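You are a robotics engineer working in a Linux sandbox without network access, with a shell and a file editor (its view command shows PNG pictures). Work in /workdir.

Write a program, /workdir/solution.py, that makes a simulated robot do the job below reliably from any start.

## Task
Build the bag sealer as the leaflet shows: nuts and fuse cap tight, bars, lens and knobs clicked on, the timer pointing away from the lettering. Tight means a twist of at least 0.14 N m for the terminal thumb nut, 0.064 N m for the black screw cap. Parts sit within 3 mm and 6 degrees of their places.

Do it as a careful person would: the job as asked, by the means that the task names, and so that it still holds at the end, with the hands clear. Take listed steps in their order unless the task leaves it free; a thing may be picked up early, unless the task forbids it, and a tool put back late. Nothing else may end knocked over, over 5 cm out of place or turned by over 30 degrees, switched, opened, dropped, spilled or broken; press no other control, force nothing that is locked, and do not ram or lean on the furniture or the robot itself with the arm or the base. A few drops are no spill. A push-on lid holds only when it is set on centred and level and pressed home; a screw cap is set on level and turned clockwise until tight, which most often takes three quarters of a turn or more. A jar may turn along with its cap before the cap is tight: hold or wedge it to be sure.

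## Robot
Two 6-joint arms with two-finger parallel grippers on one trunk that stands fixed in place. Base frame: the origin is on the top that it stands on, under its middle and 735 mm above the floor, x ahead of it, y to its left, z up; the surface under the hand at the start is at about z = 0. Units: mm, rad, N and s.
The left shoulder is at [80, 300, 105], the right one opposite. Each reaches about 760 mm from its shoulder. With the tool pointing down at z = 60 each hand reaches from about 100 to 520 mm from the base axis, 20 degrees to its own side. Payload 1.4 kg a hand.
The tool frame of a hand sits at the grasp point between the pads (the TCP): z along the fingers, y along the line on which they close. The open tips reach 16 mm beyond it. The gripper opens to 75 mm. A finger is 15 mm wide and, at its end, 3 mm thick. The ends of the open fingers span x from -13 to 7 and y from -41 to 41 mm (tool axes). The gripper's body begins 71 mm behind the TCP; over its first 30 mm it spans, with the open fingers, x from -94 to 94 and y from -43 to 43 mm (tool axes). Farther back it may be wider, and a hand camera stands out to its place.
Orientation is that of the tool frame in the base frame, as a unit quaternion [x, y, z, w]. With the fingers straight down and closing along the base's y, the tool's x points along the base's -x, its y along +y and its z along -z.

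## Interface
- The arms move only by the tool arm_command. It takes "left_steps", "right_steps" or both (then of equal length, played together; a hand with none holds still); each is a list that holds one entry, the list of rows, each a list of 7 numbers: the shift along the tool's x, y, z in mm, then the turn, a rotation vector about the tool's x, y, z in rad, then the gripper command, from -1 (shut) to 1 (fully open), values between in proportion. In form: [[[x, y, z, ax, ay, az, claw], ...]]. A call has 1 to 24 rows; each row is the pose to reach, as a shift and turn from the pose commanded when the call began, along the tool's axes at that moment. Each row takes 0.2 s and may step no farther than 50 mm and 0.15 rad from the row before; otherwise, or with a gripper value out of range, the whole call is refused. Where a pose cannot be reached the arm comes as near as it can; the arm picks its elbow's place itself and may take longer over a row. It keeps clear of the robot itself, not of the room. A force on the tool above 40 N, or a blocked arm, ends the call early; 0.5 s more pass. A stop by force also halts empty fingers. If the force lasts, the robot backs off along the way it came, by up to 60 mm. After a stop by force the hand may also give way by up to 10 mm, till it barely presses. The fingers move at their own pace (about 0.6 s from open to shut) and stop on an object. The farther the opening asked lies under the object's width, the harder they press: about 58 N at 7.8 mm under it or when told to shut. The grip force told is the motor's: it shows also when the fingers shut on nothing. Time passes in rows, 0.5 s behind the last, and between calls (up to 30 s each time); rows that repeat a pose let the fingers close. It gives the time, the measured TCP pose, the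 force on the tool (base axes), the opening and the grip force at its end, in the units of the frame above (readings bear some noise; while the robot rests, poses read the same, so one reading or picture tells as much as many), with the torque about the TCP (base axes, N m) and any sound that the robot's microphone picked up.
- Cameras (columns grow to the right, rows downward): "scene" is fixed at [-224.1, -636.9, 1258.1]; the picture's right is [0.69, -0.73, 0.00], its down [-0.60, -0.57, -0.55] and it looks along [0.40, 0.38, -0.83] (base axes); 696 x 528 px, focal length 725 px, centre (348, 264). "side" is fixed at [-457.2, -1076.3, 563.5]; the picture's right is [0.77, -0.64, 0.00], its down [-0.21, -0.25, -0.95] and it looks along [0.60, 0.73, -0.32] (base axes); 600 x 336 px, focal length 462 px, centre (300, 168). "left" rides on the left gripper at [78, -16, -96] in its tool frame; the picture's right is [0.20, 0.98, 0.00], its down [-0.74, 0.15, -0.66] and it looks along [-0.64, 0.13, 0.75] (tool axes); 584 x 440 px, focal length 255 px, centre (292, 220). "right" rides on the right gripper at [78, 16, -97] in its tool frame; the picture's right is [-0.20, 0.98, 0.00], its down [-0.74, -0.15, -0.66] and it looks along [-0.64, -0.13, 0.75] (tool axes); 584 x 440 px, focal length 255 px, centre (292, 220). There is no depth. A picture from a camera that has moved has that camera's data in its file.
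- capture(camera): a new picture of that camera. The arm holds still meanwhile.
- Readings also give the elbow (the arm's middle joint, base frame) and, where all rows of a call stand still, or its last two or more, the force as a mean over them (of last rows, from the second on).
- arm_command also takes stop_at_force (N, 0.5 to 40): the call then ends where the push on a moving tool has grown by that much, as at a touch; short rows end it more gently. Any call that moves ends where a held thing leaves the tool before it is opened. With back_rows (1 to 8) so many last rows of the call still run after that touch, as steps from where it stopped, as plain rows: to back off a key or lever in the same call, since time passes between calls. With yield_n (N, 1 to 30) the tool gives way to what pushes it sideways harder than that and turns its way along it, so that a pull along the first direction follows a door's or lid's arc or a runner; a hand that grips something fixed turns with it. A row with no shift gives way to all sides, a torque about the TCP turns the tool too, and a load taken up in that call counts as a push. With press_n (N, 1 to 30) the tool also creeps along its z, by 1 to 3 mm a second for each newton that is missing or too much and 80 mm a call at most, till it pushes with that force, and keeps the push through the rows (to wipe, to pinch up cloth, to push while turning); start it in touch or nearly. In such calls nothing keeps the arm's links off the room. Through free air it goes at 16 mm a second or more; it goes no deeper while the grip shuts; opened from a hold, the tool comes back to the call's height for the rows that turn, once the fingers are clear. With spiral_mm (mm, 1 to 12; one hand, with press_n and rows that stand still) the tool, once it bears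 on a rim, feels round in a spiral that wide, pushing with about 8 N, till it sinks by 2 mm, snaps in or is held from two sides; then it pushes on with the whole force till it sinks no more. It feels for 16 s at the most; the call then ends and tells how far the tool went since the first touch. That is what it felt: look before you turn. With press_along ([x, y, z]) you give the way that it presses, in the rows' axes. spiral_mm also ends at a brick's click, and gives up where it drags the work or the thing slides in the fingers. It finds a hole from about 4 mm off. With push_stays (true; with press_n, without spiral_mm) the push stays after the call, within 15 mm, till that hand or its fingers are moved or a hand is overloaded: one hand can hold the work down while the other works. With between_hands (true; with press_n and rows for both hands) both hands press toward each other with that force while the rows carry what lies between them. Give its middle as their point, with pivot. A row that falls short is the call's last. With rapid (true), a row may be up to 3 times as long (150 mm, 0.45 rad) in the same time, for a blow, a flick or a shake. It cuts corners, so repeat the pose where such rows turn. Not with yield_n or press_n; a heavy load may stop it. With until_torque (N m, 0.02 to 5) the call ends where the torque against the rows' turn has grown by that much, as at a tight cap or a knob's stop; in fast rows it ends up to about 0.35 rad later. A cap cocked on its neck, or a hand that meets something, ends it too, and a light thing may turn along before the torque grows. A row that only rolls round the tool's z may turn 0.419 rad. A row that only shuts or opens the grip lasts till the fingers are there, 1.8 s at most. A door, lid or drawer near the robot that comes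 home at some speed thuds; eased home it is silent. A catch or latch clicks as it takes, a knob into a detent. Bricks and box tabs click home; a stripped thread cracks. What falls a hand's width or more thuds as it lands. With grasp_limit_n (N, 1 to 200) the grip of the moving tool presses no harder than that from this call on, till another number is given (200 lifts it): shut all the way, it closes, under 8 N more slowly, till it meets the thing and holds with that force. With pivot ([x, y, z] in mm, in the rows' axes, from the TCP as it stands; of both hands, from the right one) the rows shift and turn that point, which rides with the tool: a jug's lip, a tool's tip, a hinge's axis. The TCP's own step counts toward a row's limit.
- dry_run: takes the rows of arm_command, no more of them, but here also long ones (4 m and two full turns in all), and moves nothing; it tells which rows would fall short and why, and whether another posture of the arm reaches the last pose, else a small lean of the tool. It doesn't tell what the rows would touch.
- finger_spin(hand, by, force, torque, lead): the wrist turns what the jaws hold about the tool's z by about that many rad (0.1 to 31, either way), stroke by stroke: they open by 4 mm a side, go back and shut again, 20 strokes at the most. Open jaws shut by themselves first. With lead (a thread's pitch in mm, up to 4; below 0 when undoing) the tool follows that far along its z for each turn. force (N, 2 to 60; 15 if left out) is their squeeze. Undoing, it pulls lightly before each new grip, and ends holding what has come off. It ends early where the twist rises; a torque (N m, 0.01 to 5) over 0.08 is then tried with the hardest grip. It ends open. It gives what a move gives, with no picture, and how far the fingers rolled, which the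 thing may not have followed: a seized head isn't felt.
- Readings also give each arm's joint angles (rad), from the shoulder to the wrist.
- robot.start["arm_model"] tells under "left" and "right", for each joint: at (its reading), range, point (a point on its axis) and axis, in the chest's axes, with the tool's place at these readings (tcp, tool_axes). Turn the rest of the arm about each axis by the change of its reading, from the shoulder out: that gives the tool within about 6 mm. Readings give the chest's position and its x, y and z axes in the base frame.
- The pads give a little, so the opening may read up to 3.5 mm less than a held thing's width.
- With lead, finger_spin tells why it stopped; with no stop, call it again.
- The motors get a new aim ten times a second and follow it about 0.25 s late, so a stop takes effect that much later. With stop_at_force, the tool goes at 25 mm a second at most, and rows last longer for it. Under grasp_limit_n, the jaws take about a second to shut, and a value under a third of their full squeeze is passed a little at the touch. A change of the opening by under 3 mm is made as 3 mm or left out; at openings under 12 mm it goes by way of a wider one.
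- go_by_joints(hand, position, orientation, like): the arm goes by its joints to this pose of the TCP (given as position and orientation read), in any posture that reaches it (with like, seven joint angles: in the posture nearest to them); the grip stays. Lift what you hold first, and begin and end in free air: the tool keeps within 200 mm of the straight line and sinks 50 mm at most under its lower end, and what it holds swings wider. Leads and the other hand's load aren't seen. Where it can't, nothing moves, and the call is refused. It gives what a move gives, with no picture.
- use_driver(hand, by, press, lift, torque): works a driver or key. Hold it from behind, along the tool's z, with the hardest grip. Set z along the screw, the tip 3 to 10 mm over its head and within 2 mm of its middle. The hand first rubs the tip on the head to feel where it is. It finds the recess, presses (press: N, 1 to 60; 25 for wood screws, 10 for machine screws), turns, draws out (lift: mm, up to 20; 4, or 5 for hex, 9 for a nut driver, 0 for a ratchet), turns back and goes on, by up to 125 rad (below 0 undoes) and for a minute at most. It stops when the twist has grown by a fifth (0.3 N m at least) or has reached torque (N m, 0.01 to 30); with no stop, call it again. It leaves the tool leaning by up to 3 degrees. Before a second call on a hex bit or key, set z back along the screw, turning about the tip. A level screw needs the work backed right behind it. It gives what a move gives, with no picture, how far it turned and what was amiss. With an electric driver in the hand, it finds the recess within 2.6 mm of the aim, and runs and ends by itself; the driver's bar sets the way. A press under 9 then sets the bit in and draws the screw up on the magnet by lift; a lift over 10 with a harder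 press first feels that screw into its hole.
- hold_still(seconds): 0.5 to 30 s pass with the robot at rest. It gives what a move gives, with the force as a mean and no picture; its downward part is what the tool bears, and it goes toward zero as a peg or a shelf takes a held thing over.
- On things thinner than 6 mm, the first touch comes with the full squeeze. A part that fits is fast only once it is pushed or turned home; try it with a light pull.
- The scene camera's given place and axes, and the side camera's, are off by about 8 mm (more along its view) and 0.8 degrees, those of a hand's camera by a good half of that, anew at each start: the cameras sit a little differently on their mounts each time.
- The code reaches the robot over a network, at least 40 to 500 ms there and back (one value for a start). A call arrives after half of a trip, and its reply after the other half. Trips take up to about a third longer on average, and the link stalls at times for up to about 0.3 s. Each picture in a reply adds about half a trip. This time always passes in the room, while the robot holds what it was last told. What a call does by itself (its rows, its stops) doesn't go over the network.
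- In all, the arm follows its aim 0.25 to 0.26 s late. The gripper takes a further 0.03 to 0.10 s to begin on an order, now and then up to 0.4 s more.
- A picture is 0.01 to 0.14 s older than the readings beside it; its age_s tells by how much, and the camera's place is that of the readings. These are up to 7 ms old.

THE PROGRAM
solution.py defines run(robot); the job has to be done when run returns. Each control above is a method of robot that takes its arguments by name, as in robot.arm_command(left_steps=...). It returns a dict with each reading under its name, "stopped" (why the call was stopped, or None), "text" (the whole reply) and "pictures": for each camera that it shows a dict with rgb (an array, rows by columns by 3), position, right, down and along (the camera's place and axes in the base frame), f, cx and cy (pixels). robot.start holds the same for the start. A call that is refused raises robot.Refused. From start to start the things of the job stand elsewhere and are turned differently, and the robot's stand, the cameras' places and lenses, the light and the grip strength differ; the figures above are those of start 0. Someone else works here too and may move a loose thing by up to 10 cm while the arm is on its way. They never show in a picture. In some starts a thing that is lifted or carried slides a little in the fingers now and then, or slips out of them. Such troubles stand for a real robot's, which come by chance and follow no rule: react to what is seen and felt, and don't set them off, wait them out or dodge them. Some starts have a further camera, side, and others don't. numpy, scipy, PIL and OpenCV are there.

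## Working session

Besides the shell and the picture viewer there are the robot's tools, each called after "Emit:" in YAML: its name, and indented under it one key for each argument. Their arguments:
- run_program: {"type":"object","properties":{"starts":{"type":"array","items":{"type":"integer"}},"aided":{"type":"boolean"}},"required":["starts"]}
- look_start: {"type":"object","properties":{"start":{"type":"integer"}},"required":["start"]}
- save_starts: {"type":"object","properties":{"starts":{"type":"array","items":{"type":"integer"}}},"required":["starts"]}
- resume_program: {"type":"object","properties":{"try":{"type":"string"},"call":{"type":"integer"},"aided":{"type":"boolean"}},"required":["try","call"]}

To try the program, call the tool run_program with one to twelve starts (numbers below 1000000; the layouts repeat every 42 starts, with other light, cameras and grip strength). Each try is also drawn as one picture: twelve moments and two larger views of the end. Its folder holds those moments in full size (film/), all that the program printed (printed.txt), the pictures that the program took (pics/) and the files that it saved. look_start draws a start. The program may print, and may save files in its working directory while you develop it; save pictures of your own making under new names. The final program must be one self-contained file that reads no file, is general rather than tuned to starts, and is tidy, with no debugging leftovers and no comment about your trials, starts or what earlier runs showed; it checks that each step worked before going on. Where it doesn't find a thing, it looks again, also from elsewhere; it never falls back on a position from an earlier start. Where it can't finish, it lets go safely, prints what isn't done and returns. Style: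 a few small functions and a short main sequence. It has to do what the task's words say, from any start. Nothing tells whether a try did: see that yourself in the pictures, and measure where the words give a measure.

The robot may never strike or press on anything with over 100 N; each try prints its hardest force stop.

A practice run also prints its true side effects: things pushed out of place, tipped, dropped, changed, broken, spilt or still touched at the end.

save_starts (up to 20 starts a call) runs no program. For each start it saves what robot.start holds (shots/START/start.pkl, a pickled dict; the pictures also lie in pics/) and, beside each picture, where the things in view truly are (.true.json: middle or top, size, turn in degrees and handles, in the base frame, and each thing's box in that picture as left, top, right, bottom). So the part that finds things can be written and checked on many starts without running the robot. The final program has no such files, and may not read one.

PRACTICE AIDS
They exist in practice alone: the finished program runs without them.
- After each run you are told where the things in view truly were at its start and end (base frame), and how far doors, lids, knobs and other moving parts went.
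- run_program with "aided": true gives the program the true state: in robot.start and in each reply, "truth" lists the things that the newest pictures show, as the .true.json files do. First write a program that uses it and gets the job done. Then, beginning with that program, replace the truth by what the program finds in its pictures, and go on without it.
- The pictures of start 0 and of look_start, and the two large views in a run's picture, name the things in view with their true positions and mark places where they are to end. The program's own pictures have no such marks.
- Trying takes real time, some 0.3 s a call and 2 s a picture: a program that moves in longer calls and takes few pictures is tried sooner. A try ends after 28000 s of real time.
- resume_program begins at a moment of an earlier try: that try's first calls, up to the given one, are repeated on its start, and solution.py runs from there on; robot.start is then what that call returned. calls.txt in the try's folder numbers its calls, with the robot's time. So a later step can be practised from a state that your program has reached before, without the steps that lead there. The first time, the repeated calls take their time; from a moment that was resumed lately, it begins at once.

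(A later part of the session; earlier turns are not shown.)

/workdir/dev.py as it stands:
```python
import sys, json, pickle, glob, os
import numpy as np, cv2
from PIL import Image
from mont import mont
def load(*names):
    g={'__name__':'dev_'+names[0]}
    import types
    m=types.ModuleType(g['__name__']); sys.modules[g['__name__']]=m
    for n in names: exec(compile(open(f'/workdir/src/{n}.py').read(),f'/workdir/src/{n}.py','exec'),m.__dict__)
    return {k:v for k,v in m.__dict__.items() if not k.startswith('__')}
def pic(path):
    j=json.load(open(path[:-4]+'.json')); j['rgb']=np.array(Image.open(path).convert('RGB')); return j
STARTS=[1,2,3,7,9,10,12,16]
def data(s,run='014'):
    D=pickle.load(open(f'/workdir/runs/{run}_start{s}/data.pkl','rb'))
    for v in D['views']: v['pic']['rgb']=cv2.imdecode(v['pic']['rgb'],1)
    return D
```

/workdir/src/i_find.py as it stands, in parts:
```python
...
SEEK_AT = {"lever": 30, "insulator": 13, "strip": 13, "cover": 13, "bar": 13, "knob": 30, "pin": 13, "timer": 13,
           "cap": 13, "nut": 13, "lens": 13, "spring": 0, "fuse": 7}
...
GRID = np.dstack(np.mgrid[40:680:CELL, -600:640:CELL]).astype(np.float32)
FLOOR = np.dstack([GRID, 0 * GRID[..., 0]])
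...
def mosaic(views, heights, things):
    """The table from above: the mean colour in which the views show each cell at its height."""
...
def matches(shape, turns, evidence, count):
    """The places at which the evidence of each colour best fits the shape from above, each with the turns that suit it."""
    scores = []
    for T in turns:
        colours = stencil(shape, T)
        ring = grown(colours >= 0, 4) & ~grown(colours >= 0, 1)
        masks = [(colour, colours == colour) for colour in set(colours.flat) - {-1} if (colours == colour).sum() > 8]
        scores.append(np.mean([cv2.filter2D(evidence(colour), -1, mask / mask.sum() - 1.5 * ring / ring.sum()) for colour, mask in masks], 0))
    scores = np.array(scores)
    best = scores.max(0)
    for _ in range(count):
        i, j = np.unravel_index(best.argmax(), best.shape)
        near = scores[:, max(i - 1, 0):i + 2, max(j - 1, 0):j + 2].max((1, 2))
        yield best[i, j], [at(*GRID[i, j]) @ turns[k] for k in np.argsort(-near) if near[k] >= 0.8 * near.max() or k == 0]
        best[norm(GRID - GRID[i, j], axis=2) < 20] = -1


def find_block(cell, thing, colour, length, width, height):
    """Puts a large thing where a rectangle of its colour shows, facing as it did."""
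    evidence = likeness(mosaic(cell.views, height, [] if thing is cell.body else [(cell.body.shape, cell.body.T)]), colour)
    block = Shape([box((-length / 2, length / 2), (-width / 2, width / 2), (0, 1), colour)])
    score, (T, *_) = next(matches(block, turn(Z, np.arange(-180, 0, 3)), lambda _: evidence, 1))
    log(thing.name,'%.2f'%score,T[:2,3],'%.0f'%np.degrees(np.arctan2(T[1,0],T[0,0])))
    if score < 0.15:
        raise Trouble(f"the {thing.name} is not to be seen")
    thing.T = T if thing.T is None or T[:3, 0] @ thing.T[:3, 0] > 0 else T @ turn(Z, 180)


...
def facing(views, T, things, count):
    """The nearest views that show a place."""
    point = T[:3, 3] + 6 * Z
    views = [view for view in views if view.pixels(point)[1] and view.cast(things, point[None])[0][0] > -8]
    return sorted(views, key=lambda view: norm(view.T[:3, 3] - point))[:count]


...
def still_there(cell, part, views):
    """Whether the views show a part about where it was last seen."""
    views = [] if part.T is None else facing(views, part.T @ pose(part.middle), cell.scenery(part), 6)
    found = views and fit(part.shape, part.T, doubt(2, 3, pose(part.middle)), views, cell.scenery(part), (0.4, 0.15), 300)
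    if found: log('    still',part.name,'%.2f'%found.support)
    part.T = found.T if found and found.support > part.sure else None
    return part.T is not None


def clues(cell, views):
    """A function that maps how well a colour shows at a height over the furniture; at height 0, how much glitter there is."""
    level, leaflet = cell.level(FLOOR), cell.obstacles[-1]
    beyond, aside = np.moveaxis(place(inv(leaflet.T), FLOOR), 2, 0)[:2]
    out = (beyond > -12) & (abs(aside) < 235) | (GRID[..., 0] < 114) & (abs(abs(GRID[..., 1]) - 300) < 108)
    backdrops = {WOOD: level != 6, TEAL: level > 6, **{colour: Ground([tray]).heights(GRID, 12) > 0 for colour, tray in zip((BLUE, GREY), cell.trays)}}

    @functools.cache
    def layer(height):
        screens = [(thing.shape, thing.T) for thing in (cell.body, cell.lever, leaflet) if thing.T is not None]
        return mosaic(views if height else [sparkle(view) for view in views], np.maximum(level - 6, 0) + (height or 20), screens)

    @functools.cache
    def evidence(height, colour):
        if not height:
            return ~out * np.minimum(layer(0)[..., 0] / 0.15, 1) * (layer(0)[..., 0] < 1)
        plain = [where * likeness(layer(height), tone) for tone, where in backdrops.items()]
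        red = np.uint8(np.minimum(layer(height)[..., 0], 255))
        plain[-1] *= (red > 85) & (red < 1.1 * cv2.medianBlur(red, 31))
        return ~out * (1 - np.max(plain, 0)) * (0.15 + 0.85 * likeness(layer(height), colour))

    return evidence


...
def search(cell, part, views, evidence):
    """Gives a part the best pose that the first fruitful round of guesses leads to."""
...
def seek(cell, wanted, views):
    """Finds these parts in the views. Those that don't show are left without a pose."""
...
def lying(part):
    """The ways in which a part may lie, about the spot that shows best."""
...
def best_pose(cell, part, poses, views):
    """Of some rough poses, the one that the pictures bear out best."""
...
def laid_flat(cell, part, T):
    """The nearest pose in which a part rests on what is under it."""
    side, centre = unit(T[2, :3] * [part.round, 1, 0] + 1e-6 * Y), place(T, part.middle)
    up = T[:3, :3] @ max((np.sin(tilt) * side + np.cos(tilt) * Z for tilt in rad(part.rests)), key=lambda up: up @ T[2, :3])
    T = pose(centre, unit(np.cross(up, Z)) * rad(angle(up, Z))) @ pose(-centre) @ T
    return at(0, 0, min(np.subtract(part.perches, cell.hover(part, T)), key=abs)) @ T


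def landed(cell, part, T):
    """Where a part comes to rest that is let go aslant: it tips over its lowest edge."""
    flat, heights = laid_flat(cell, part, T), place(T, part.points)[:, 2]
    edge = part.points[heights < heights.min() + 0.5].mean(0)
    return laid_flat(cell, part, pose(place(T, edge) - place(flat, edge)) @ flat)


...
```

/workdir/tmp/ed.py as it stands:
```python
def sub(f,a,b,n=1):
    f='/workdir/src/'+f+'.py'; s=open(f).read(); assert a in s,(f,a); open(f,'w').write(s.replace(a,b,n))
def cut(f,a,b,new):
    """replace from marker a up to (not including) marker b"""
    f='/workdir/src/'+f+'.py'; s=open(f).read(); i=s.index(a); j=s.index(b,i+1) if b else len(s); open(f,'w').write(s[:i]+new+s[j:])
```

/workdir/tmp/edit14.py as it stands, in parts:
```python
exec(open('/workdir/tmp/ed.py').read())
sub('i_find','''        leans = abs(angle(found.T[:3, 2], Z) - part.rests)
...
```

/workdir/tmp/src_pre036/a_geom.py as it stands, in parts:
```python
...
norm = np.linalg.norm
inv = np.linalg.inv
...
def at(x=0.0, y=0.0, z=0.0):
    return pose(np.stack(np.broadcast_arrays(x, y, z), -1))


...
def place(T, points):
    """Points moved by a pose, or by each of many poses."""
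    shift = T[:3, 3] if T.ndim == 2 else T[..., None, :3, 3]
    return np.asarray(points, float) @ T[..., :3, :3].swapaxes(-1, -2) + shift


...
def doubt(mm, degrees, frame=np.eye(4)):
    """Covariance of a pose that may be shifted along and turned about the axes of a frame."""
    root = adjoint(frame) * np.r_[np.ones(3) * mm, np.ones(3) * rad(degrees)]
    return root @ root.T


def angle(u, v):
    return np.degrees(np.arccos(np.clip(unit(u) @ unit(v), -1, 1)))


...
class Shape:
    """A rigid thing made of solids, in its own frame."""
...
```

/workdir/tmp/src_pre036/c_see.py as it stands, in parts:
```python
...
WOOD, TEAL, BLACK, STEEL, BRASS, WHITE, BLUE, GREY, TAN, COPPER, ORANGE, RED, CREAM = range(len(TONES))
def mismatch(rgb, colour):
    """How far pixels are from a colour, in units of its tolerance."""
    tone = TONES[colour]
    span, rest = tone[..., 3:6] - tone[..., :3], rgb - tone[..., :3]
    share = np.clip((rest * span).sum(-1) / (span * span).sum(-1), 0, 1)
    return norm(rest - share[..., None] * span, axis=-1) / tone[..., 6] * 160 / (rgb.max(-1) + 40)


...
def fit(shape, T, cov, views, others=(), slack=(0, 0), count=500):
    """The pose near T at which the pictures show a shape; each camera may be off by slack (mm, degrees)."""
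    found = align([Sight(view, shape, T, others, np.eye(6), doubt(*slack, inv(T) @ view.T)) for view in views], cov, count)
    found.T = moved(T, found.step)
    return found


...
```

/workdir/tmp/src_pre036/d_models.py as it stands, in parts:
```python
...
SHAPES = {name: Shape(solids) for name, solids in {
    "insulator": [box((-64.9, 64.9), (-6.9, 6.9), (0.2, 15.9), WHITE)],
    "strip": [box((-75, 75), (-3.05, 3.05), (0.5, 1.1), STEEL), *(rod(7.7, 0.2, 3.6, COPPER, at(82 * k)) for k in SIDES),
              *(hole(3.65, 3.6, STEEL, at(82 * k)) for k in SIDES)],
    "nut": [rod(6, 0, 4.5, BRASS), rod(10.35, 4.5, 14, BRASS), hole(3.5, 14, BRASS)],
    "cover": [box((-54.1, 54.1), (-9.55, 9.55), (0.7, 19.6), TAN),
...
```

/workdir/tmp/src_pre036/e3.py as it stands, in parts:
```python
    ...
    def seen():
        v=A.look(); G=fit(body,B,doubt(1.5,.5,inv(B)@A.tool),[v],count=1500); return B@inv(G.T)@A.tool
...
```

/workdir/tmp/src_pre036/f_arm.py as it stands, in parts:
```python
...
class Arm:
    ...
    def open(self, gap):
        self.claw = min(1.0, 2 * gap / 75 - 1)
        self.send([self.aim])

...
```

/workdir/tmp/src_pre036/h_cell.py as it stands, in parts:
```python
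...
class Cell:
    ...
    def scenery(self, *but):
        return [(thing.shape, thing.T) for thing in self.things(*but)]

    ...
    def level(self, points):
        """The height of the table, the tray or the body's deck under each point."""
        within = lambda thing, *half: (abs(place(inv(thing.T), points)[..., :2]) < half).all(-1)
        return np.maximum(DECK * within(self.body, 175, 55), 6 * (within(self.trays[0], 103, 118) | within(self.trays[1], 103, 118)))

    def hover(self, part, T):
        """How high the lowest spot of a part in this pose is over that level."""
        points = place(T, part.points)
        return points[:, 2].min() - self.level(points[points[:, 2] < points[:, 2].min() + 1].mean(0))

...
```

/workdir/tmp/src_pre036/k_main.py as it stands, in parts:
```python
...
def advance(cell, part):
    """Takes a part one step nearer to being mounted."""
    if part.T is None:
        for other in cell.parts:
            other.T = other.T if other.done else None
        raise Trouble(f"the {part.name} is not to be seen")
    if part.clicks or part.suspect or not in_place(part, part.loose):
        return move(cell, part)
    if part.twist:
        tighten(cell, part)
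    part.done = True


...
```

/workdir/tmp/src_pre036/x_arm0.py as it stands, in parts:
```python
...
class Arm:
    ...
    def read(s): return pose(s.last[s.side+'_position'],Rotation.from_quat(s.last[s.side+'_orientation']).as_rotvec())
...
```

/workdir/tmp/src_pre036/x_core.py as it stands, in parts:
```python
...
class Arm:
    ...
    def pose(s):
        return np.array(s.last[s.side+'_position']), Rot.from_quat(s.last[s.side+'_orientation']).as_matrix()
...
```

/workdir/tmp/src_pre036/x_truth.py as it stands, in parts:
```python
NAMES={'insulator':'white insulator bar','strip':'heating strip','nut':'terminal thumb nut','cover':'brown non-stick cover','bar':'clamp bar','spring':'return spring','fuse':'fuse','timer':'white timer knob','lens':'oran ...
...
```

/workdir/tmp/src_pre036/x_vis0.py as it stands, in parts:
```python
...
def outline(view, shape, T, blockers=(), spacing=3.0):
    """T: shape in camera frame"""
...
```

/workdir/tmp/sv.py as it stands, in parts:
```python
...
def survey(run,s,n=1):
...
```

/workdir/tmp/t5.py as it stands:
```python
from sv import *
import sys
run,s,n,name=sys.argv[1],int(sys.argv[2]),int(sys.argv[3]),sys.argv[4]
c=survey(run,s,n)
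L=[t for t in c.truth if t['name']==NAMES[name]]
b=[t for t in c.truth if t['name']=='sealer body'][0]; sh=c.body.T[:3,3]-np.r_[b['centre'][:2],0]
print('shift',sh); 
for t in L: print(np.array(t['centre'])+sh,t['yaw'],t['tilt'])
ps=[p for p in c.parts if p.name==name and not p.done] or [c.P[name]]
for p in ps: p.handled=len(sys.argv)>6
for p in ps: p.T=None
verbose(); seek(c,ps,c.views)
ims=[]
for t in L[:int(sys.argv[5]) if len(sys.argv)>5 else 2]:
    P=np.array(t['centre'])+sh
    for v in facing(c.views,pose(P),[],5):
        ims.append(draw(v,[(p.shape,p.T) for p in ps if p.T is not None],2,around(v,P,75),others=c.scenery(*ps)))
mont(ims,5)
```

View /workdir/tmp/m.png

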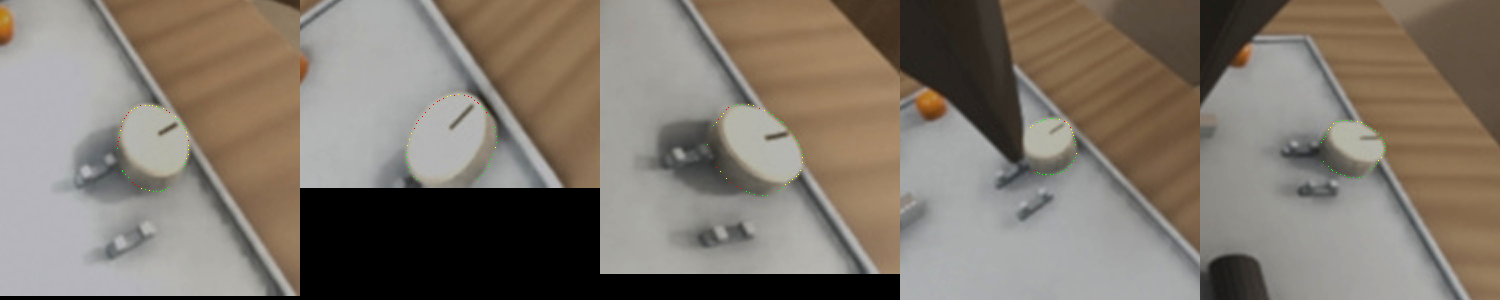

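```bash
cd /workdir/tmp && export OMP_NUM_THREADS=1 && python3 - <<'EOF'
exec(open('/workdir/tmp/ed.py').read())
sub('i_find','''    """Whether the views show a part about where it was last seen."""
''','''    """Whether the views show a part about where it was last seen. A small one that has given trouble may lie there in any way."""
    if part.T is not None and part.tries and part.round:
        others = [at(0, 0, -cell.hover(part, T)) @ T for T in at(*place(part.T, part.middle)[:2]) @ lying(part)]
        part.T = best_pose(cell, part, [part.T, *others], views).T
''')
sub('k_main','''            other.T = other.T if other.done else None
''','''            other.T = other.T if other.done else None
        part.sure *= 0.95
''')
EOF
timeout 570 python3 allseek.py 035:45 035:51 035:52 035:66 025:10 034:41 025:9 030:25 034:37 034:40 034:33 034:39 034:30 034:34 035:44 035:69 035:68 035:58 035:49 035:70 035:78 035:42 2>&1 | cut -c1-220
```

```text
035:45 58s  | bar12
035:51 43s spring:[-4.  1. -2.] tilt 15/0 | bar4
035:52 60s  | bar12
035:66 103s bar:MISSING | bar19 timer9 cap2 spring5
025:10 62s  | bar11
034:41 43s  | bar5
025:9 42s  | bar4
030:25 41s  | bar4
034:37 49s spring:[13.  3. -4.] tilt 16/0 | timer9
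034:40 59s  | bar10
034:33 48s  | bar4
034:39 60s  | bar10 timer9
034:30 63s  | bar11
034:34 79s  | bar18
035:44 122s bar:MISSING | bar27
035:69 60s  | bar4 timer9
035:68 54s  | bar4
035:58 43s  | 
```

```bash
cd /workdir/tmp && export OMP_NUM_THREADS=1; ps aux --sort=-%cpu | head -4 | cut -c1-150; grep -E "^    bar|RES bar" ../runs/035_start44/log.txt | head -14;  time python3 t5.py 035 44 1 bar | head -30
```

```text
USER       PID %CPU %MEM    VSZ   RSS TTY      STAT START   TIME COMMAND
root     10130  0.9  0.0      0     0 ?        I    00:07   4:09 [kdamond.0]
root         1  0.7  0.3  69280 15460 ?        S<Ll Dec27   6:22 /process_api --firecracker-init --addr 0.0.0.0:2024 --max-ws-buffer-size 32768 --bloc
    bar 0.53 4 0.53 bur 0.00 [ 414.1 -323.7   21.4] 1
    bar 0.14 24 0.14 bur 0.05 [ 451.9 -305.    14.9] 91
    bar 0.51 7 0.51 bur 0.00 [ 368.1 -325.9   12.1] 100
    bar 0.15 23 0.15 bur 0.00 [ 478.1 -422.2   22.6] 112
    bar 0.19 22 0.19 bur 0.01 [ 482.1 -413.    22.6] 30
    bar 0.18 19 0.18 bur 0.01 [ 486.  -421.8   23.5] 78
    bar 0.19 13 0.19 bur 0.01 [ 451.2 -302.3   14.8] 94
    bar 0.36 5 0.36 bur 0.00 [ 416.  -340.2   18.2] 1
    bar 0.32 5 0.32 bur 0.00 [ 411.4 -305.8   24.2] 21
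    bar 0.16 26 0.16 bur 0.06 [ 454.4 -302.6   14.7] 115
    bar 0.51 10 0.51 bur 0.00 [ 368.2 -325.9   12.1] 100
    bar 0.15 23 0.15 bur 0.00 [ 478.1 -422.2   22.6] 112
    bar 0.05 6 0.05 bur 0.19 [ 450.1 -306.9   16.9] 7
    bar 0.19 22 0.19 bur 0.01 [ 482.1 -413.    22.6] 30
shift [10.4 -1.5  0. ]
[ 415.4 -321.5   21. ] -90.0 0
[ 368.4 -324.5   13. ] 63.0 98
    bar 0.54 5 0.54 bur 0.00 [ 414.1 -323.7   21.4] 1
    bar 0.51 14 0.51 bur 0.00 [ 368.1 -325.9   12.2] 100
    bar -0.10 3 -0.10 bur 0.31 [ 428.7 -323.5    6.6] 92
    bar 0.25 3 0.25 bur 0.03 [ 496.2 -303.2   19.2] 4
    bar 0.04 3 0.04 bur 0.18 [ 423.9 -315.4   17.1] 7
    bar 0.19 3 0.19 bur 0.11 [ 477.1 -271.6   10.7] 64
    bar 0.03 4 0.03 bur 0.17 [ 490.6 -302.5    5.2] 122
    bar 0.37 4 0.37 bur 0.00 [ 416.1 -339.7   18. ] 1
    bar 0.05 2 0.05 bur 0.13 [ 459.7 -442.4   18.9] 6
    bar 0.24 7 0.24 bur 0.02 [ 371.  -328.5   20.6] 12
    bar 0.25 3 0.25 bur 0.03 [ 496.2 -303.2   19.2] 4
    bar 0.19 3 0.19 bur 0.11 [ 477.1 -271.6   10.7] 64
    bar 0.03 4 0.03 bur 0.17 [ 490.6 -302.5    5.2] 122
    bar 0.05 2 0.05 bur 0.13 [ 459.7 -442.4   18.9] 6
    bar 0.20 5 0.20 bur 0.00 [ 284.6 -247.    24.2] 12
    bar -0.07 3 -0.07 bur 0.20 [ 466.  -437.2   11. ] 97
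    bar 0.36 4 0.36 bur 0.03 [485.8 288.4  20.8] 2
    bar 0.26 3 0.26 bur 0.03 [ 364.3 -322.6   11.1] 95
    bar -0.26 22 -0.26 bur 0.26 [ 450.5 -304.    12.8] 98
    bar 0.37 14 0.37 bur 0.00 [ 364.3 -325.1   27.3] 11
    bar -0.55 26 -0.55 bur 0.55 [ 483.  -415.2   12.8] 98
    bar -0.36 14 -0.36 bur 0.36 [ 485.1 -424.5   12.8] 98
    bar 0.21 6 0.21 bur 0.24 [306.  -98.9  68.5] 18
    bar 0.06 26 0.06 bur 0.14 [ 453.6 -296.5   31.1] 15
    bar 0.12 18 0.12 bur 0.15 [361.3 333.   23.6] 10
    bar 0.36 8 0.36 bur 0.00 [ 43.4   1.5 122.9] 1
    bar 0.05 4 0.05 bur 0.38 [399.4 251.5   6.1] 82
real	0m53.222s
user	0m52.604s
sys	0m0.572s
```

View /workdir/tmp/m.png

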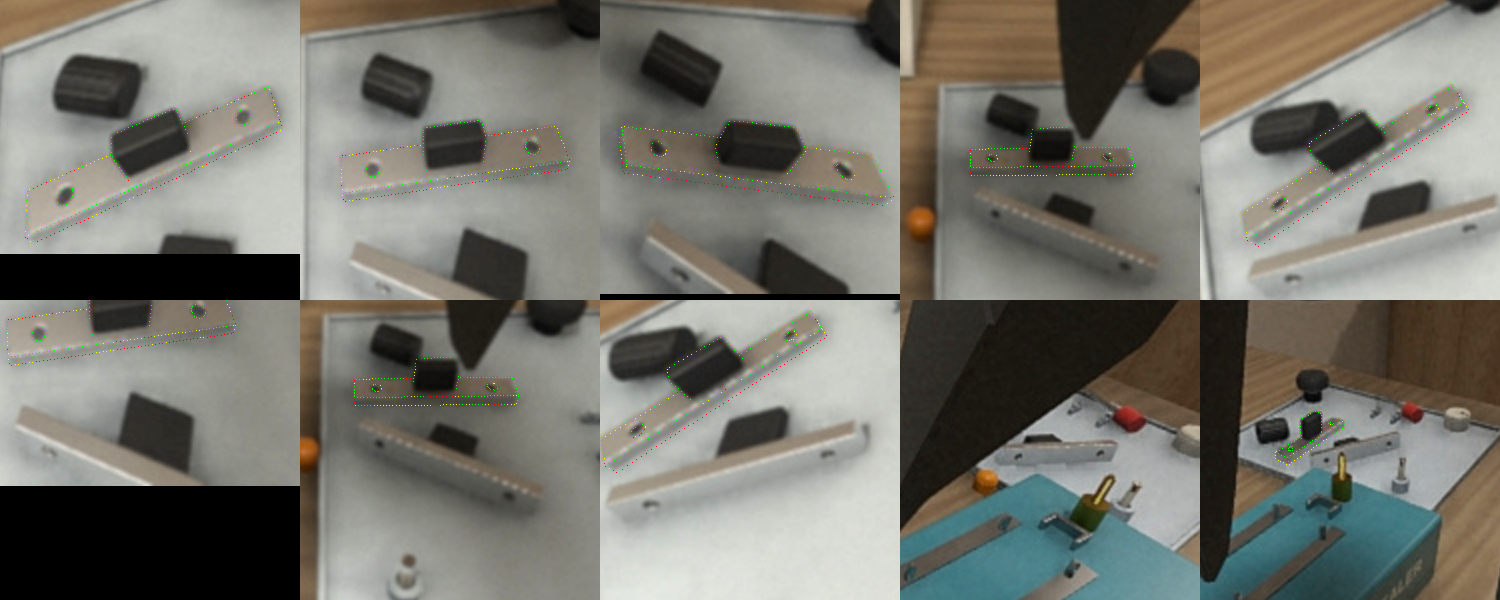

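```bash
cd /workdir/tmp && export OMP_NUM_THREADS=1 && cat > t26.py <<'EOF'
from sv import *
import sys
def one(a):
    run,s,n=(a.split(':')+['1'])[:3]; c=survey(run,int(s),int(n))
    b=[t for t in c.truth if t['name']=='sealer body'][0]; sh=c.body.T[:3,3]-np.r_[b['centre'][:2],0]
    for p in c.parts:
        if p.name not in ('lever','insulator','strip','cover'): p.T=None
    ps=[p for p in c.parts if p.name=='bar']; L=[]
    for p in ps: p.outline=Shape(SHAPES['bar'].solids[1:2])
    M.log=lambda *a: L.append('%s/%d'%(a[2][1:],a[3])) if a[0]=='   ' else None
    t0=time.time(); seek(c,ps,c.views); out=[]
    for p in ps:
        if p.T is None: out.append('MISSING'); continue
        m=place(p.T,p.middle); t=min([t for t in c.truth if t['name']==NAMES['bar']],key=lambda t:norm(t['centre']-m)); e=m-t['centre']-sh
        out.append('%.0f %.0f/%d'%(norm(e),angle(p.T[:3,2],Z),t['tilt']))
    return '%s %.0fs %s | %s'%(a,time.time()-t0,out,' '.join(L))
if __name__=='__main__':
    import multiprocessing
    with multiprocessing.Pool(2) as P:
        for r in P.imap(one,sys.argv[1:]): print(r,flush=True)
EOF
timeout 570 python3 t26.py 035:44 035:66 035:45 035:52 025:10 034:30 034:34 034:40 034:39 035:58 | cut -c1-260
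```

```text
035:44 91s ['3 0/0', 'MISSING'] | .25/26 0.35/11 .53/26 .21/12 .19/26 .13/26 0.09/8 .23/8 .25/26 .14/26 0.36/11 .21/12 .19/26 .31/7 .13/26 0.09/8 .23/8 .25/26 .23/26 0.36/22 .11/16 .19/24 .26/14 .13/26 0.00/16 .31/14 .29/26
035:66 73s ['2 98/98', 'MISSING'] | .54/26 .35/26 .19/26 .21/9 .18/26 .23/8 0.02/8 .20/9 .21/9 .35/26 .19/26 .21/9 .18/26 .23/8 0.02/8 .21/9 .21/9 .17/11 .34/26 .15/26 .21/18 0.01/16 .13/16 .33/16 .14/16 .19/26 .23/16
035:45 108s ['MISSING', 'MISSING'] | .33/26 .11/13 .22/26 .21/26 .17/19 .14/8 .26/8 .16/6 .02/7 .32/26 .11/26 .22/26 .22/26 .18/26 .08/16 .14/16 .16/12 .23/12 .33/26 .11/13 .22/26 .21/26 .17/19 .14/8 .26/8 .16/6 .02/7 .32/26 .11/26 .22/26 .22/26 .18/26 .08/16 
035:52 41s ['7 0/0', '5 98/98'] | .57/26 .23/26 .68/26 .57/26 .23/26 .23/26 .27/7 .22/8 0.06/9 .28/7 .28/8 .22/7
025:10 40s ['6 0/0', '4 98/98'] | .58/26 .23/26 .70/26 .58/26 .23/26 .30/12 .25/7 .21/26 .02/18 .10/14 .30/8 .23/6
034:30 37s ['6 0/0', '7 98/98'] | .23/26 .63/13 .23/26 .57/26 .17/26 .15/26 .15/7 .24/11 0.10/26 .28/26 .12/26
034:34 58s ['3 98/98', '3 0/0'] | .21/26 .59/26 .57/26 .27/7 .26/15 .21/7 .25/16 .22/24 .32/6 .21/26 .57/26 .27/7 .26/15 .13/7 .25/16 .22/24 .32/6 0.03/7
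034:40 34s ['4 0/0', '5 2/0'] | .25/26 .64/26 .25/26 .49/26 .24/26 0.13/8 .36/8 .27/13 .20/14 .31/8 .23/6
034:39 30s ['1 0/0', '1 0/0'] | .62/13 .23/26 .60/26 .20/26 .18/7 .21/9 .41/7 .15/8 .30/8 .24/10
035:58 22s ['4 0/0', '3 0/0'] | .24/26 .64/26 .24/26 .65/26
```

```bash
cd /workdir/tmp && export OMP_NUM_THREADS=1 && python3 - <<'EOF'
exec(open('/workdir/tmp/ed.py').read())
cut('i_find','''    scores = np.array(scores)
''','\n\ndef find_block','''    scores, cells = np.reshape(scores, (len(turns), -1)), GRID.reshape(-1, 2)
    for _ in range(count):
        distance = norm(cells - cells[scores.max(0).argmax()], axis=1)
        near, spots = scores[:, distance < 11], cells[distance < 11]
        best = near.max(1)
        yield best.max(), [at(*spots[near[k].argmax()]) @ turns[k] for k in np.argsort(-best) if best[k] >= 0.7 * best.max() or k == 0]
        scores[:, distance < 20] = -1
''')
EOF
sed -i '/p.outline=Shape/d' t26.py; timeout 570 python3 t26.py 035:44 035:66 035:45 035:52 025:10 034:30 034:34 034:40 034:39 035:58 | cut -c1-260
```

```text
035:44 69s ['3 0/0', '2 98/98'] | .53/7 .15/26 .19/26 .51/25 .18/26 .14/11 .37/5 .16/26 .25/13 .17/26 .51/14 .19/26 .18/26 0.12/24 .16/26 .25/3 .25/13 .36/5
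035:66 38s ['2 0/0', '2 98/98'] | .67/15 .20/26 .54/26 .28/26 .16/26 .20/26 0.04/4 .17/26 .18/5 .23/5
035:45 53s ['4 0/0', '4 98/98'] | .17/26 .21/26 .67/26 .17/26 .21/26 .20/26 .51/26 .23/26 0.08/4 .18/2 .26/5 .17/4
035:52 43s ['6 0/0', '5 98/98'] | .54/26 .21/13 .69/18 .54/26 .21/13 .21/26 .25/26 .27/4 .02/5 0.01/5 .17/4 .24/13
025:10 42s ['6 0/0', '4 98/98'] | .58/13 .68/16 .58/13 .20/26 .13/26 .24/26 .29/13 .06/4 .15/3 .08/5 .23/15
034:30 42s ['6 0/0', '7 98/98'] | .57/26 .63/15 .57/26 .26/26 .18/26 0.27/26 .24/25 .36/4 .37/4 .30/4 .26/4
034:34 61s ['2 0/0', '3 98/98'] | .57/5 .13/26 .57/24 .17/26 .25/26 .21/25 .25/5 0.02/2 0.07/3 .57/5 .13/26 .17/26 .25/26 .21/25 .25/5 0.02/2 0.07/3 .31/5
034:40 17s ['4 0/0', '4 0/0'] | .64/13 .60/20
034:39 36s ['1 0/0', '1 0/0'] | .64/4 .24/26 .60/17 .25/26 .18/4 .19/26 .25/12 0.03/4 .20/5 .09/4
035:58 17s ['3 0/0', '4 0/0'] | .65/11 .63/18
```

```bash
cd /workdir/tmp && export OMP_NUM_THREADS=1 && (python3 allseek.py 035:45 035:51 035:52 035:66 034:41 025:9 030:25 034:37 034:33 034:39 034:31 034:32 034:35 034:36 034:38 035:69 035:68 035:49 035:70 035:78 035:42 035:66:2 > reg.txt 2>&1 &) ; sleep 570; cut -c1-200 reg.txt
```

```text
035:45 85s  | bar12
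035:51 58s spring:[-4.  1. -2.] tilt 15/0 | bar4
035:52 67s  | bar12
035:66 79s  | bar10 timer9 spring3
034:41 61s  | bar5
025:9 57s  | bar4
030:25 55s  | bar4
034:37 59s spring:[13.  3. -4.] tilt 16/0 | timer9
034:33 55s  | bar4
034:39 67s  | bar10 timer9
034:31 99s  | bar14 nut3
034:32 64s  | bar4 spring9
034:35 115s  | bar18 timer9
034:36 78s nut:MISSING | nut19 spring2
034:38 58s  | bar4
```

```bash
cd /workdir/tmp && export OMP_NUM_THREADS=1; sleep 230; tail -n +16 reg.txt | cut -c1-200; grep -E "RES nut|RES spring|^    nut" ../runs/034_start36/log.txt | head; grep -E "RES spring" ../runs/034_start37/log.txt ../runs/035_start51/log.txt | head -4; python3 t5.py 034 36 1 nut | head -24
```

```text
035:69 63s spring:[-10.   2.  -3.] tilt 22/0 | bar4 timer9
035:68 52s  | bar4
035:49 42s  | bar4
035:70 41s  | bar3
035:78 39s  | 
035:42 69s  | bar12 nut5
035:66:2 85s timer:MISSING | lever7 bar10 timer18 spring4
    nut 0.33 13 0.33 bur 0.04 [ 288.3 -343.9   12.2] 98
    nut -0.39 7 -0.39 bur 0.90 [378.7  68.6   5.6] 13
    nut -0.33 7 -0.33 bur 0.89 [376.3 -33.6   5.6] 11
    nut -0.36 7 -0.36 bur 0.75 [ 373.2 -100.     7. ] 13
    nut -0.34 7 -0.34 bur 0.80 [377.2  37.7   7.1] 14
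    nut -0.46 4 -0.46 bur 0.86 [374.3 -80.    5.9] 12
    nut -0.18 7 -0.18 bur 0.53 [373.1  17.9  11. ] 89
    nut 0.62 13 0.62 bur 0.00 [210.5 428.6  11.9] 1
    nut 0.33 13 0.33 bur 0.04 [ 288.3 -343.9   12.2] 98
    nut -0.39 7 -0.39 bur 0.90 [378.7  68.6   5.6] 13
../runs/034_start37/log.txt:RES spring [304.4 297.   26. ] [13.4 -2.  -1. ] tilt 0/0 True
../runs/035_start51/log.txt:RES spring [194.  322.8  20. ] [-6.   0.8 -1. ] tilt 0/0 True
shift [-11.    1.7   0. ]
[212.  426.7  13. ] 119.0 0
[382.  431.7  13. ] 178.0 0
    nut 0.35 26 0.35 bur 0.08 [ 287.2 -343.5   11.5] 84
    nut 0.03 26 0.03 bur 0.00 [ 225.5 -294.5   13.1] 6
    nut 0.03 15 0.03 bur 0.00 [ 180.3 -244.9   13.2] 5
    nut 0.02 20 0.02 bur 0.00 [ 350.3 -260.2   13.5] 4
    nut 0.06 22 0.06 bur 0.00 [ 389.7 -224.3   14.3] 38
    nut 0.02 26 0.02 bur 0.00 [ 353.7 -223.3   13.9] 9
    nut 0.04 19 0.04 bur 0.00 [ 353.5 -402.3   14.6] 2
    nut 0.04 23 0.04 bur 0.00 [ 184.2 -283.2   13.7] 1
    nut 0.03 15 0.03 bur 0.00 [ 393.3 -336.1   12.8] 169
    nut -0.45 26 -0.45 bur 0.45 [382.  436.   13.1] 0
    nut 0.29 26 0.29 bur 0.12 [ 288.5 -344.5   10.5] 85
    nut -0.32 26 -0.32 bur 0.87 [378.6  69.7   5.7] 11
    nut 0.16 26 0.16 bur 0.14 [343.1 262.4  20.8] 69
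    nut 0.21 26 0.21 bur 0.24 [351.4 427.7  14.1] 117
    nut -0.10 26 -0.10 bur 0.60 [390.2 301.6   9.9] 18
    nut -0.15 26 -0.15 bur 0.54 [ 218.7 -375.8   11.8] 56
    nut -0.12 26 -0.12 bur 0.59 [391.9 388.5  11.5] 50
    nut -0.33 24 -0.33 bur 0.89 [376.1 -34.9   5.4] 9
    nut 0.35 26 0.35 bur 0.08 [ 287.2 -343.5   11.5] 84
    nut 0.03 26 0.03 bur 0.00 [ 225.5 -294.5   13.1] 6
    nut 0.03 15 0.03 bur 0.00 [ 180.3 -244.9   13.2] 5
```

View /workdir/tmp/m.png

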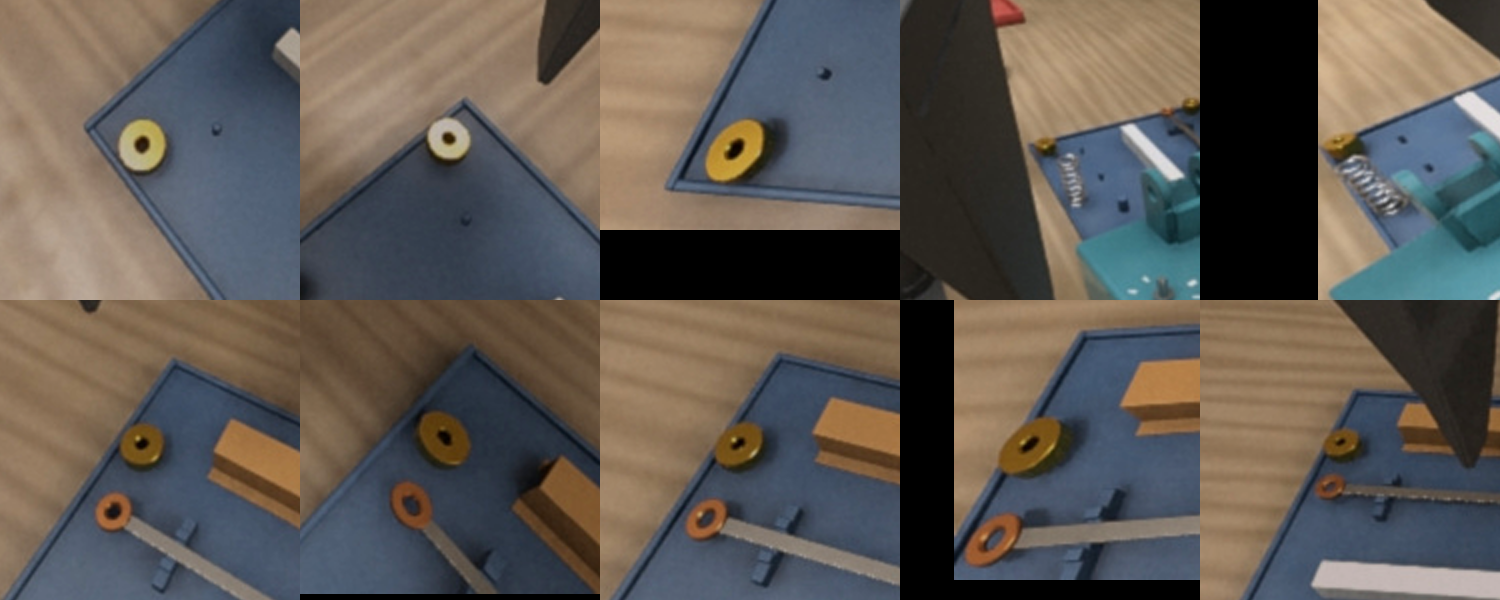

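```bash
cd /workdir/tmp && export OMP_NUM_THREADS=1 && cat > t27.py <<'EOF'
"""t27.py run start n name: clean search, verbose for one part, with the evidence map"""
from sv import *
run,s,n,name=sys.argv[1],int(sys.argv[2]),int(sys.argv[3]),sys.argv[4]
c=survey(run,s,n); order=list(SEEK_AT)
ps=[p for p in c.parts if not p.done]
for p in ps: p.T=None
c.rest.T=None if n==1 else c.rest.T
M.log=lambda *a: print(*a) if a[1]==name else None
seek(c,[p for p in ps if order.index(p.name)<=order.index(name)],c.views)
print([(t['centre'],t['tilt']) for t in c.truth if t['name']==NAMES[name]])
ev=clues(c,c.views); h=SEEK_AT[name]; level=c.level(FLOOR)
m=mosaic(c.views,np.maximum(level-6,0)+(h or 20),[(t.shape,t.T) for t in (c.body,c.obstacles[-1])])
ims=[np.clip(m,0,255)[...,::-1]]+[np.dstack([ev(h,col)*255]*3) for col in sorted(set(c.P[name].outline.colours))]
cv2.imwrite('m.png',cv2.resize(np.vstack([i[::-1,::-1][60:] for i in ims]).astype(np.uint8),None,fx=2,fy=2,interpolation=cv2.INTER_NEAREST))
EOF
python3 t27.py 034 36 1 nut & python3 t27.py 035 66 2 timer > t27b.txt; wait; cat t27b.txt; python3 t27.py 034 36 1 nut >/dev/null
```

```text
    nut 0.66 26 0.66 bur 0.00 [381.5 434.8  11.7] 1
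    nut 0.35 26 0.35 bur 0.08 [ 287.2 -343.5   11.5] 84
    nut 0.03 26 0.03 bur 0.00 [ 225.5 -294.6   12.9] 6
    nut 0.03 15 0.03 bur 0.00 [ 180.2 -245.1   13.3] 6
    nut 0.02 20 0.02 bur 0.00 [ 350.3 -260.4   13.5] 4
    nut 0.02 26 0.02 bur 0.00 [ 353.7 -223.3   13.9] 9
    nut 0.06 22 0.06 bur 0.00 [ 389.7 -224.3   14.3] 38
    nut 0.04 19 0.04 bur 0.00 [ 353.5 -402.3   14.6] 2
    nut 0.04 23 0.04 bur 0.00 [ 184.2 -283.2   13.7] 1
    nut 0.04 15 0.04 bur 0.00 [ 393.3 -336.6   12.6] 170
    nut 0.29 26 0.29 bur 0.12 [ 288.5 -344.5   10.5] 85
    nut -0.33 26 -0.33 bur 0.86 [378.5  68.7   5.5] 12
    nut 0.14 26 0.14 bur 0.12 [345.  263.4  21.7] 113
    nut 0.19 26 0.19 bur 0.25 [352.  427.9  14. ] 118
    nut -0.10 26 -0.10 bur 0.59 [390.1 301.6  11.1] 16
    nut -0.03 26 -0.03 bur 0.39 [ 219. -376.   13.] 46
    nut -0.17 26 -0.17 bur 0.64 [402.9 389.1  15.5] 27
    nut -0.32 24 -0.32 bur 0.89 [376.1 -34.9   5.3] 9
    nut -0.30 26 -0.30 bur 0.70 [ 373.  -100.3    7.3] 13
      down nut True 1.1 1.4  0.66 0.65
[([223.0, 425.0, 13.0], 0), ([393.0, 430.0, 13.0], 0)]
    timer 0.32 12 0.32 bur 0.00 [334.3 159.7  14.5] 176
    timer 0.28 11 0.28 bur 0.00 [ 303.1 -362.5   25.7] 98
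    timer 0.05 12 0.05 bur 0.00 [ 342.8 -604.1    9.8] 8
    timer 0.09 14 0.09 bur 0.00 [ 120.8 -197.     7.5] 171
    timer 0.09 11 0.09 bur 0.00 [ 317.3 -541.6   13.9] 62
    timer 0.08 10 0.08 bur 0.00 [ 204.3 -326.6   19.3] 95
    timer 0.21 7 0.21 bur 0.00 [  84.5 -192.1   19.2] 47
    timer 0.03 12 0.03 bur 0.12 [ 231.2 -342.5   11.6] 103
    timer 0.43 12 0.43 bur 0.00 [ 387.9 -441.6   14.1] 5
    timer 0.32 24 0.32 bur 0.00 [334.3 159.7  14.5] 176
    timer 0.16 18 0.16 bur 0.23 [269.3 -60.8  76.4] 85
    timer 0.28 22 0.28 bur 0.00 [ 303.1 -362.5   25.7] 98
    timer -0.63 20 -0.63 bur 0.63 [ 238. -384.   14.] 90
    timer 0.05 24 0.05 bur 0.00 [ 342.8 -604.1    9.8] 8
    timer 0.09 26 0.09 bur 0.00 [ 121.  -196.7    8.5] 3
    timer 0.03 16 0.03 bur 0.30 [ 274.9 -160.8   71.4] 82
    timer 0.04 26 0.04 bur 0.23 [ 390.3 -321.3   22.2] 115
    timer 0.09 22 0.09 bur 0.00 [ 315.3 -542.7   13. ] 124
[([381.0, -440.0, 15.0], 0)]
```

View /workdir/tmp/m.png

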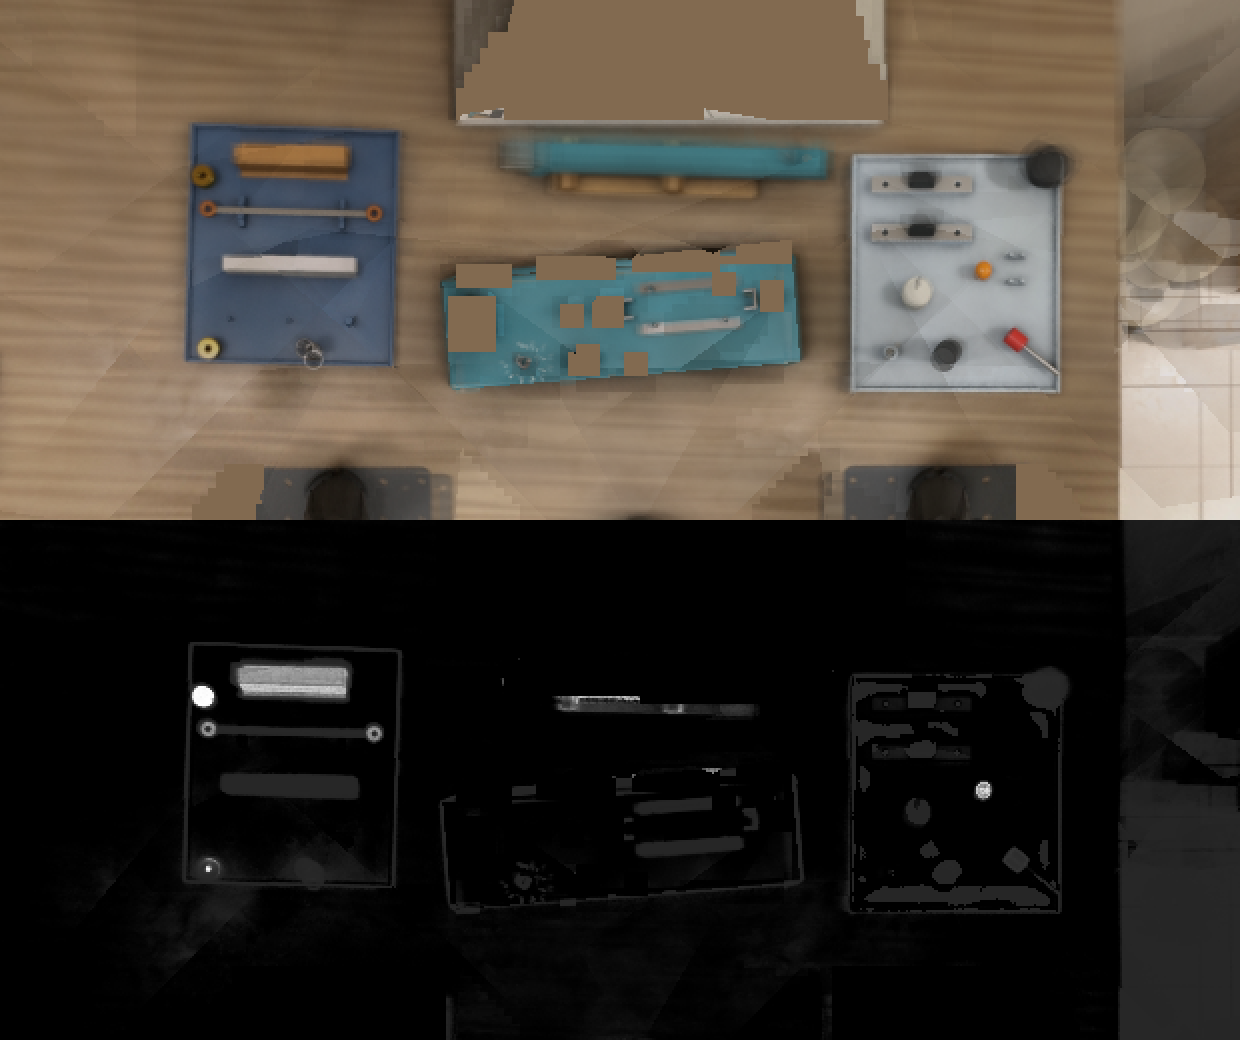

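```bash
cd /workdir/tmp && export OMP_NUM_THREADS=1 && python3 - <<'EOF'
exec(open('/workdir/tmp/ed.py').read())
cut('i_find','''        red = np.uint8(''','\n    return evidence','''        red, tray = np.minimum(layer(height)[..., 0], 255), backdrops[GREY]
        plain[-1] *= (red > 85) & (red < 1.1 * cv2.medianBlur(np.uint8(np.where(tray, red, np.median(red[tray]))), 31))
        return ~out * (1 - np.max(plain, 0)) / (1 + (mismatch(layer(height), colour) / 2.5) ** 2)
''')
EOF
grep -hE "spring" ../runs/034_start37/log.txt | head -3;  grep -hE "spring" ../runs/035_start69/log.txt | head -3; grep -hE "spring" ../runs/035_start51/log.txt | head -3; grep -h "down spring" ../runs/03[45]*/log.txt | awk '{print $3,$4,$5,$6,$7}' | sort -k2 -n | tail -12; (python3 t27.py 035 69 1 spring > t27b.txt &) ; python3 t27.py 034 37 1 spring; sleep 5; cat t27b.txt
```

```text
    spring 0.61 1 0.61 bur 0.02 [307.4 298.2  23.2] 17
      down spring True 16.7 6.2  0.67 0.60
RES spring [304.4 297.   26. ] [13.4 -2.  -1. ] tilt 0/0 True
    spring 0.69 5 0.69 bur 0.00 [157.1 339.3  19.4] 3
      down spring True 2.7 1.2  0.69 0.68
RES spring [157.6 339.8  20. ] [-7.4  2.8 -1. ] tilt 0/0 True
    spring 0.70 5 0.70 bur 0.00 [191.1 322.2  19.1] 14
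      down spring True 13.9 4.9  0.67 0.60
RES spring [194.  322.8  20. ] [-6.   0.8 -1. ] tilt 0/0 True
True 2.1 0.9 0.74 0.74
True 2.1 1.3 0.69 0.69
True 2.3 0.9 0.74 0.72
True 2.4 1.2 0.74 0.73
True 2.7 1.2 0.69 0.68
True 2.7 1.5 0.63 0.69
True 3.6 1.4 0.72 0.70
True 3.8 1.8 0.60 0.61
True 6.1 2.2 0.64 0.68
True 9.9 3.6 0.70 0.66
True 13.9 4.9 0.67 0.60
True 16.7 6.2 0.67 0.60
    spring 0.61 5 0.61 bur 0.03 [307.3 298.1  23. ] 16
      down spring False 16.4 6.2  0.66 0.55
[([291.0, 299.0, 27.0], 0)]
    spring 0.64 7 0.64 bur 0.00 [149.4 340.7  17.7] 22
      down spring False 21.8 7.6  0.68 0.43
[([165.0, 337.0, 21.0], 0)]
```

```bash
cd /workdir/tmp && export OMP_NUM_THREADS=1 && cat > t28.py <<'EOF'
from sv import *
def one(a):
    run,s=a; c=survey(run,s,1); p=c.P['spring']; old=p.T; p.T=None
    ev=clues(c,c.views); search(c,p,c.views,ev)
    views=facing(c.views,p.T@pose(p.middle),c.scenery(p),6); T,centre=laid_flat(c,p,p.T),place(p.T,p.middle)
    out=['%s %d lean %.0f'%(run,s,angle(p.T[:3,2],Z))]
    F=lambda U,size:fit(p.shape,U,doubt(*size,inv(U)@pose(centre)),views,c.scenery(p),(1.,.3),300)
    out.append('free %.2f'%F(p.T,(1,1)).support)
    for U,mm in ((T,2),(T,4),(T,6),(landed(c,p,p.T),2),(old,1)):
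        f=F(U,((mm,mm,.01),(.01,.01,1))); out.append('%.2f %s'%(f.support,(f.T-old)[:2,3]))
    return ' | '.join(out)
if __name__=='__main__':
    import multiprocessing
    with multiprocessing.Pool(2) as P:
        for r in P.imap(one,[('035',69),('034',37),('035',51),('035',49)]): print(r,flush=True)
EOF
python3 t28.py; grep -n -B14 -A3 "did not get round" ../runs/035_start49/log.txt | cut -c1-170
```

```text
035 69 lean 22 | free 0.68 | 0.43 [-7.7  0.8] | 0.69 [-1.1  0.4] | 0.69 [-0.4  0.4] | 0.34 [-15.7   1.3] | 0.69 [0.1 0.1]
034 37 lean 16 | free 0.67 | 0.45 [-0.   0.3] | 0.62 [-2.  -0.8] | 0.65 [-3.3 -1. ] | 0.32 [8.4 4. ] | 0.62 [-0.6 -0.2]
035 51 lean 15 | free 0.70 | 0.60 [-0.1 -0.1] | 0.58 [1.3 0.2] | 0.59 [1.7 0.3] | 0.28 [-8.6 -2.5] | 0.58 [0.5 0.1]
035 49 lean 10 | free 0.69 | 0.66 [0. 0.] | 0.66 [ 0.8 -0.3] | 0.66 [ 1.  -0.5] | 0.58 [-1.5  1. ] | 0.65 [ 0.3 -0.2]
421-  push 26 [ 3.2  3.3 -4.7] tilt 2.5 yaw -0.0 F [ 0.5 -0.3 22.6] gap 8.9
422-  push 30 [ 2.7  3.8 -5. ] tilt 2.7 yaw -0.1 F [ 0.6 -0.7 28.4] gap 8.9
423-  relaxed [-0.   0.6 -0.1] tilt 1.3 yaw -0.2 F [ 2.3  2.3 -1.9] gap 8.9
424-  TRUE bar (array([-0.2, -0.6,  0.7]), 0, np.float64(0.0))
425-== spring t 1476.0 cpu 143
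426-plan spring left take 0.3 on 0.5 direct 0.8 spots 0 contact [ 0  0 31] tilt -7.5 inset 7
427-    dry False every row is in reach
428-    dry False every row is in reach
429-    dry False every row is in reach
430-    see h40 [62.4] [ 1.5  0.4  0.2  0.3 -0.4 -0. ] miss [ 2.1 -0.8 41.5  0.2 -0.6  0.5]
431-    settled 0 1.0 [-1.]
432-    see h14 [62.3 55.3] [ 0.9  0.5 -1.1  0.6 -0.8  0. ] miss [ 2.  -0.1 16.1 -0.3 -0.7 -0.2]
433-    UNSETTLED 1.5 [-8.4] extra [[0, 0, 0, 25, 0, 0], [0, 25, 25, 0, 25, 3], [-9, -16, 0, -7, 6, -6], [1, -4, -12, -10, -10, 10]]
434-    see h0 [61.2 54.8 40.3] [ 1.8  1.  -2.2  0.2 -0.9  0. ] miss [ 1.2  1.8  9.5  0.5  0.5 -0.1]
435:TROUBLE the fingers did not get round the spring
436-body 0.58 [244. 126.] -87
437-calibrated 0.5506682454381455
438-tray 0.96 [368. 436.] -90
```

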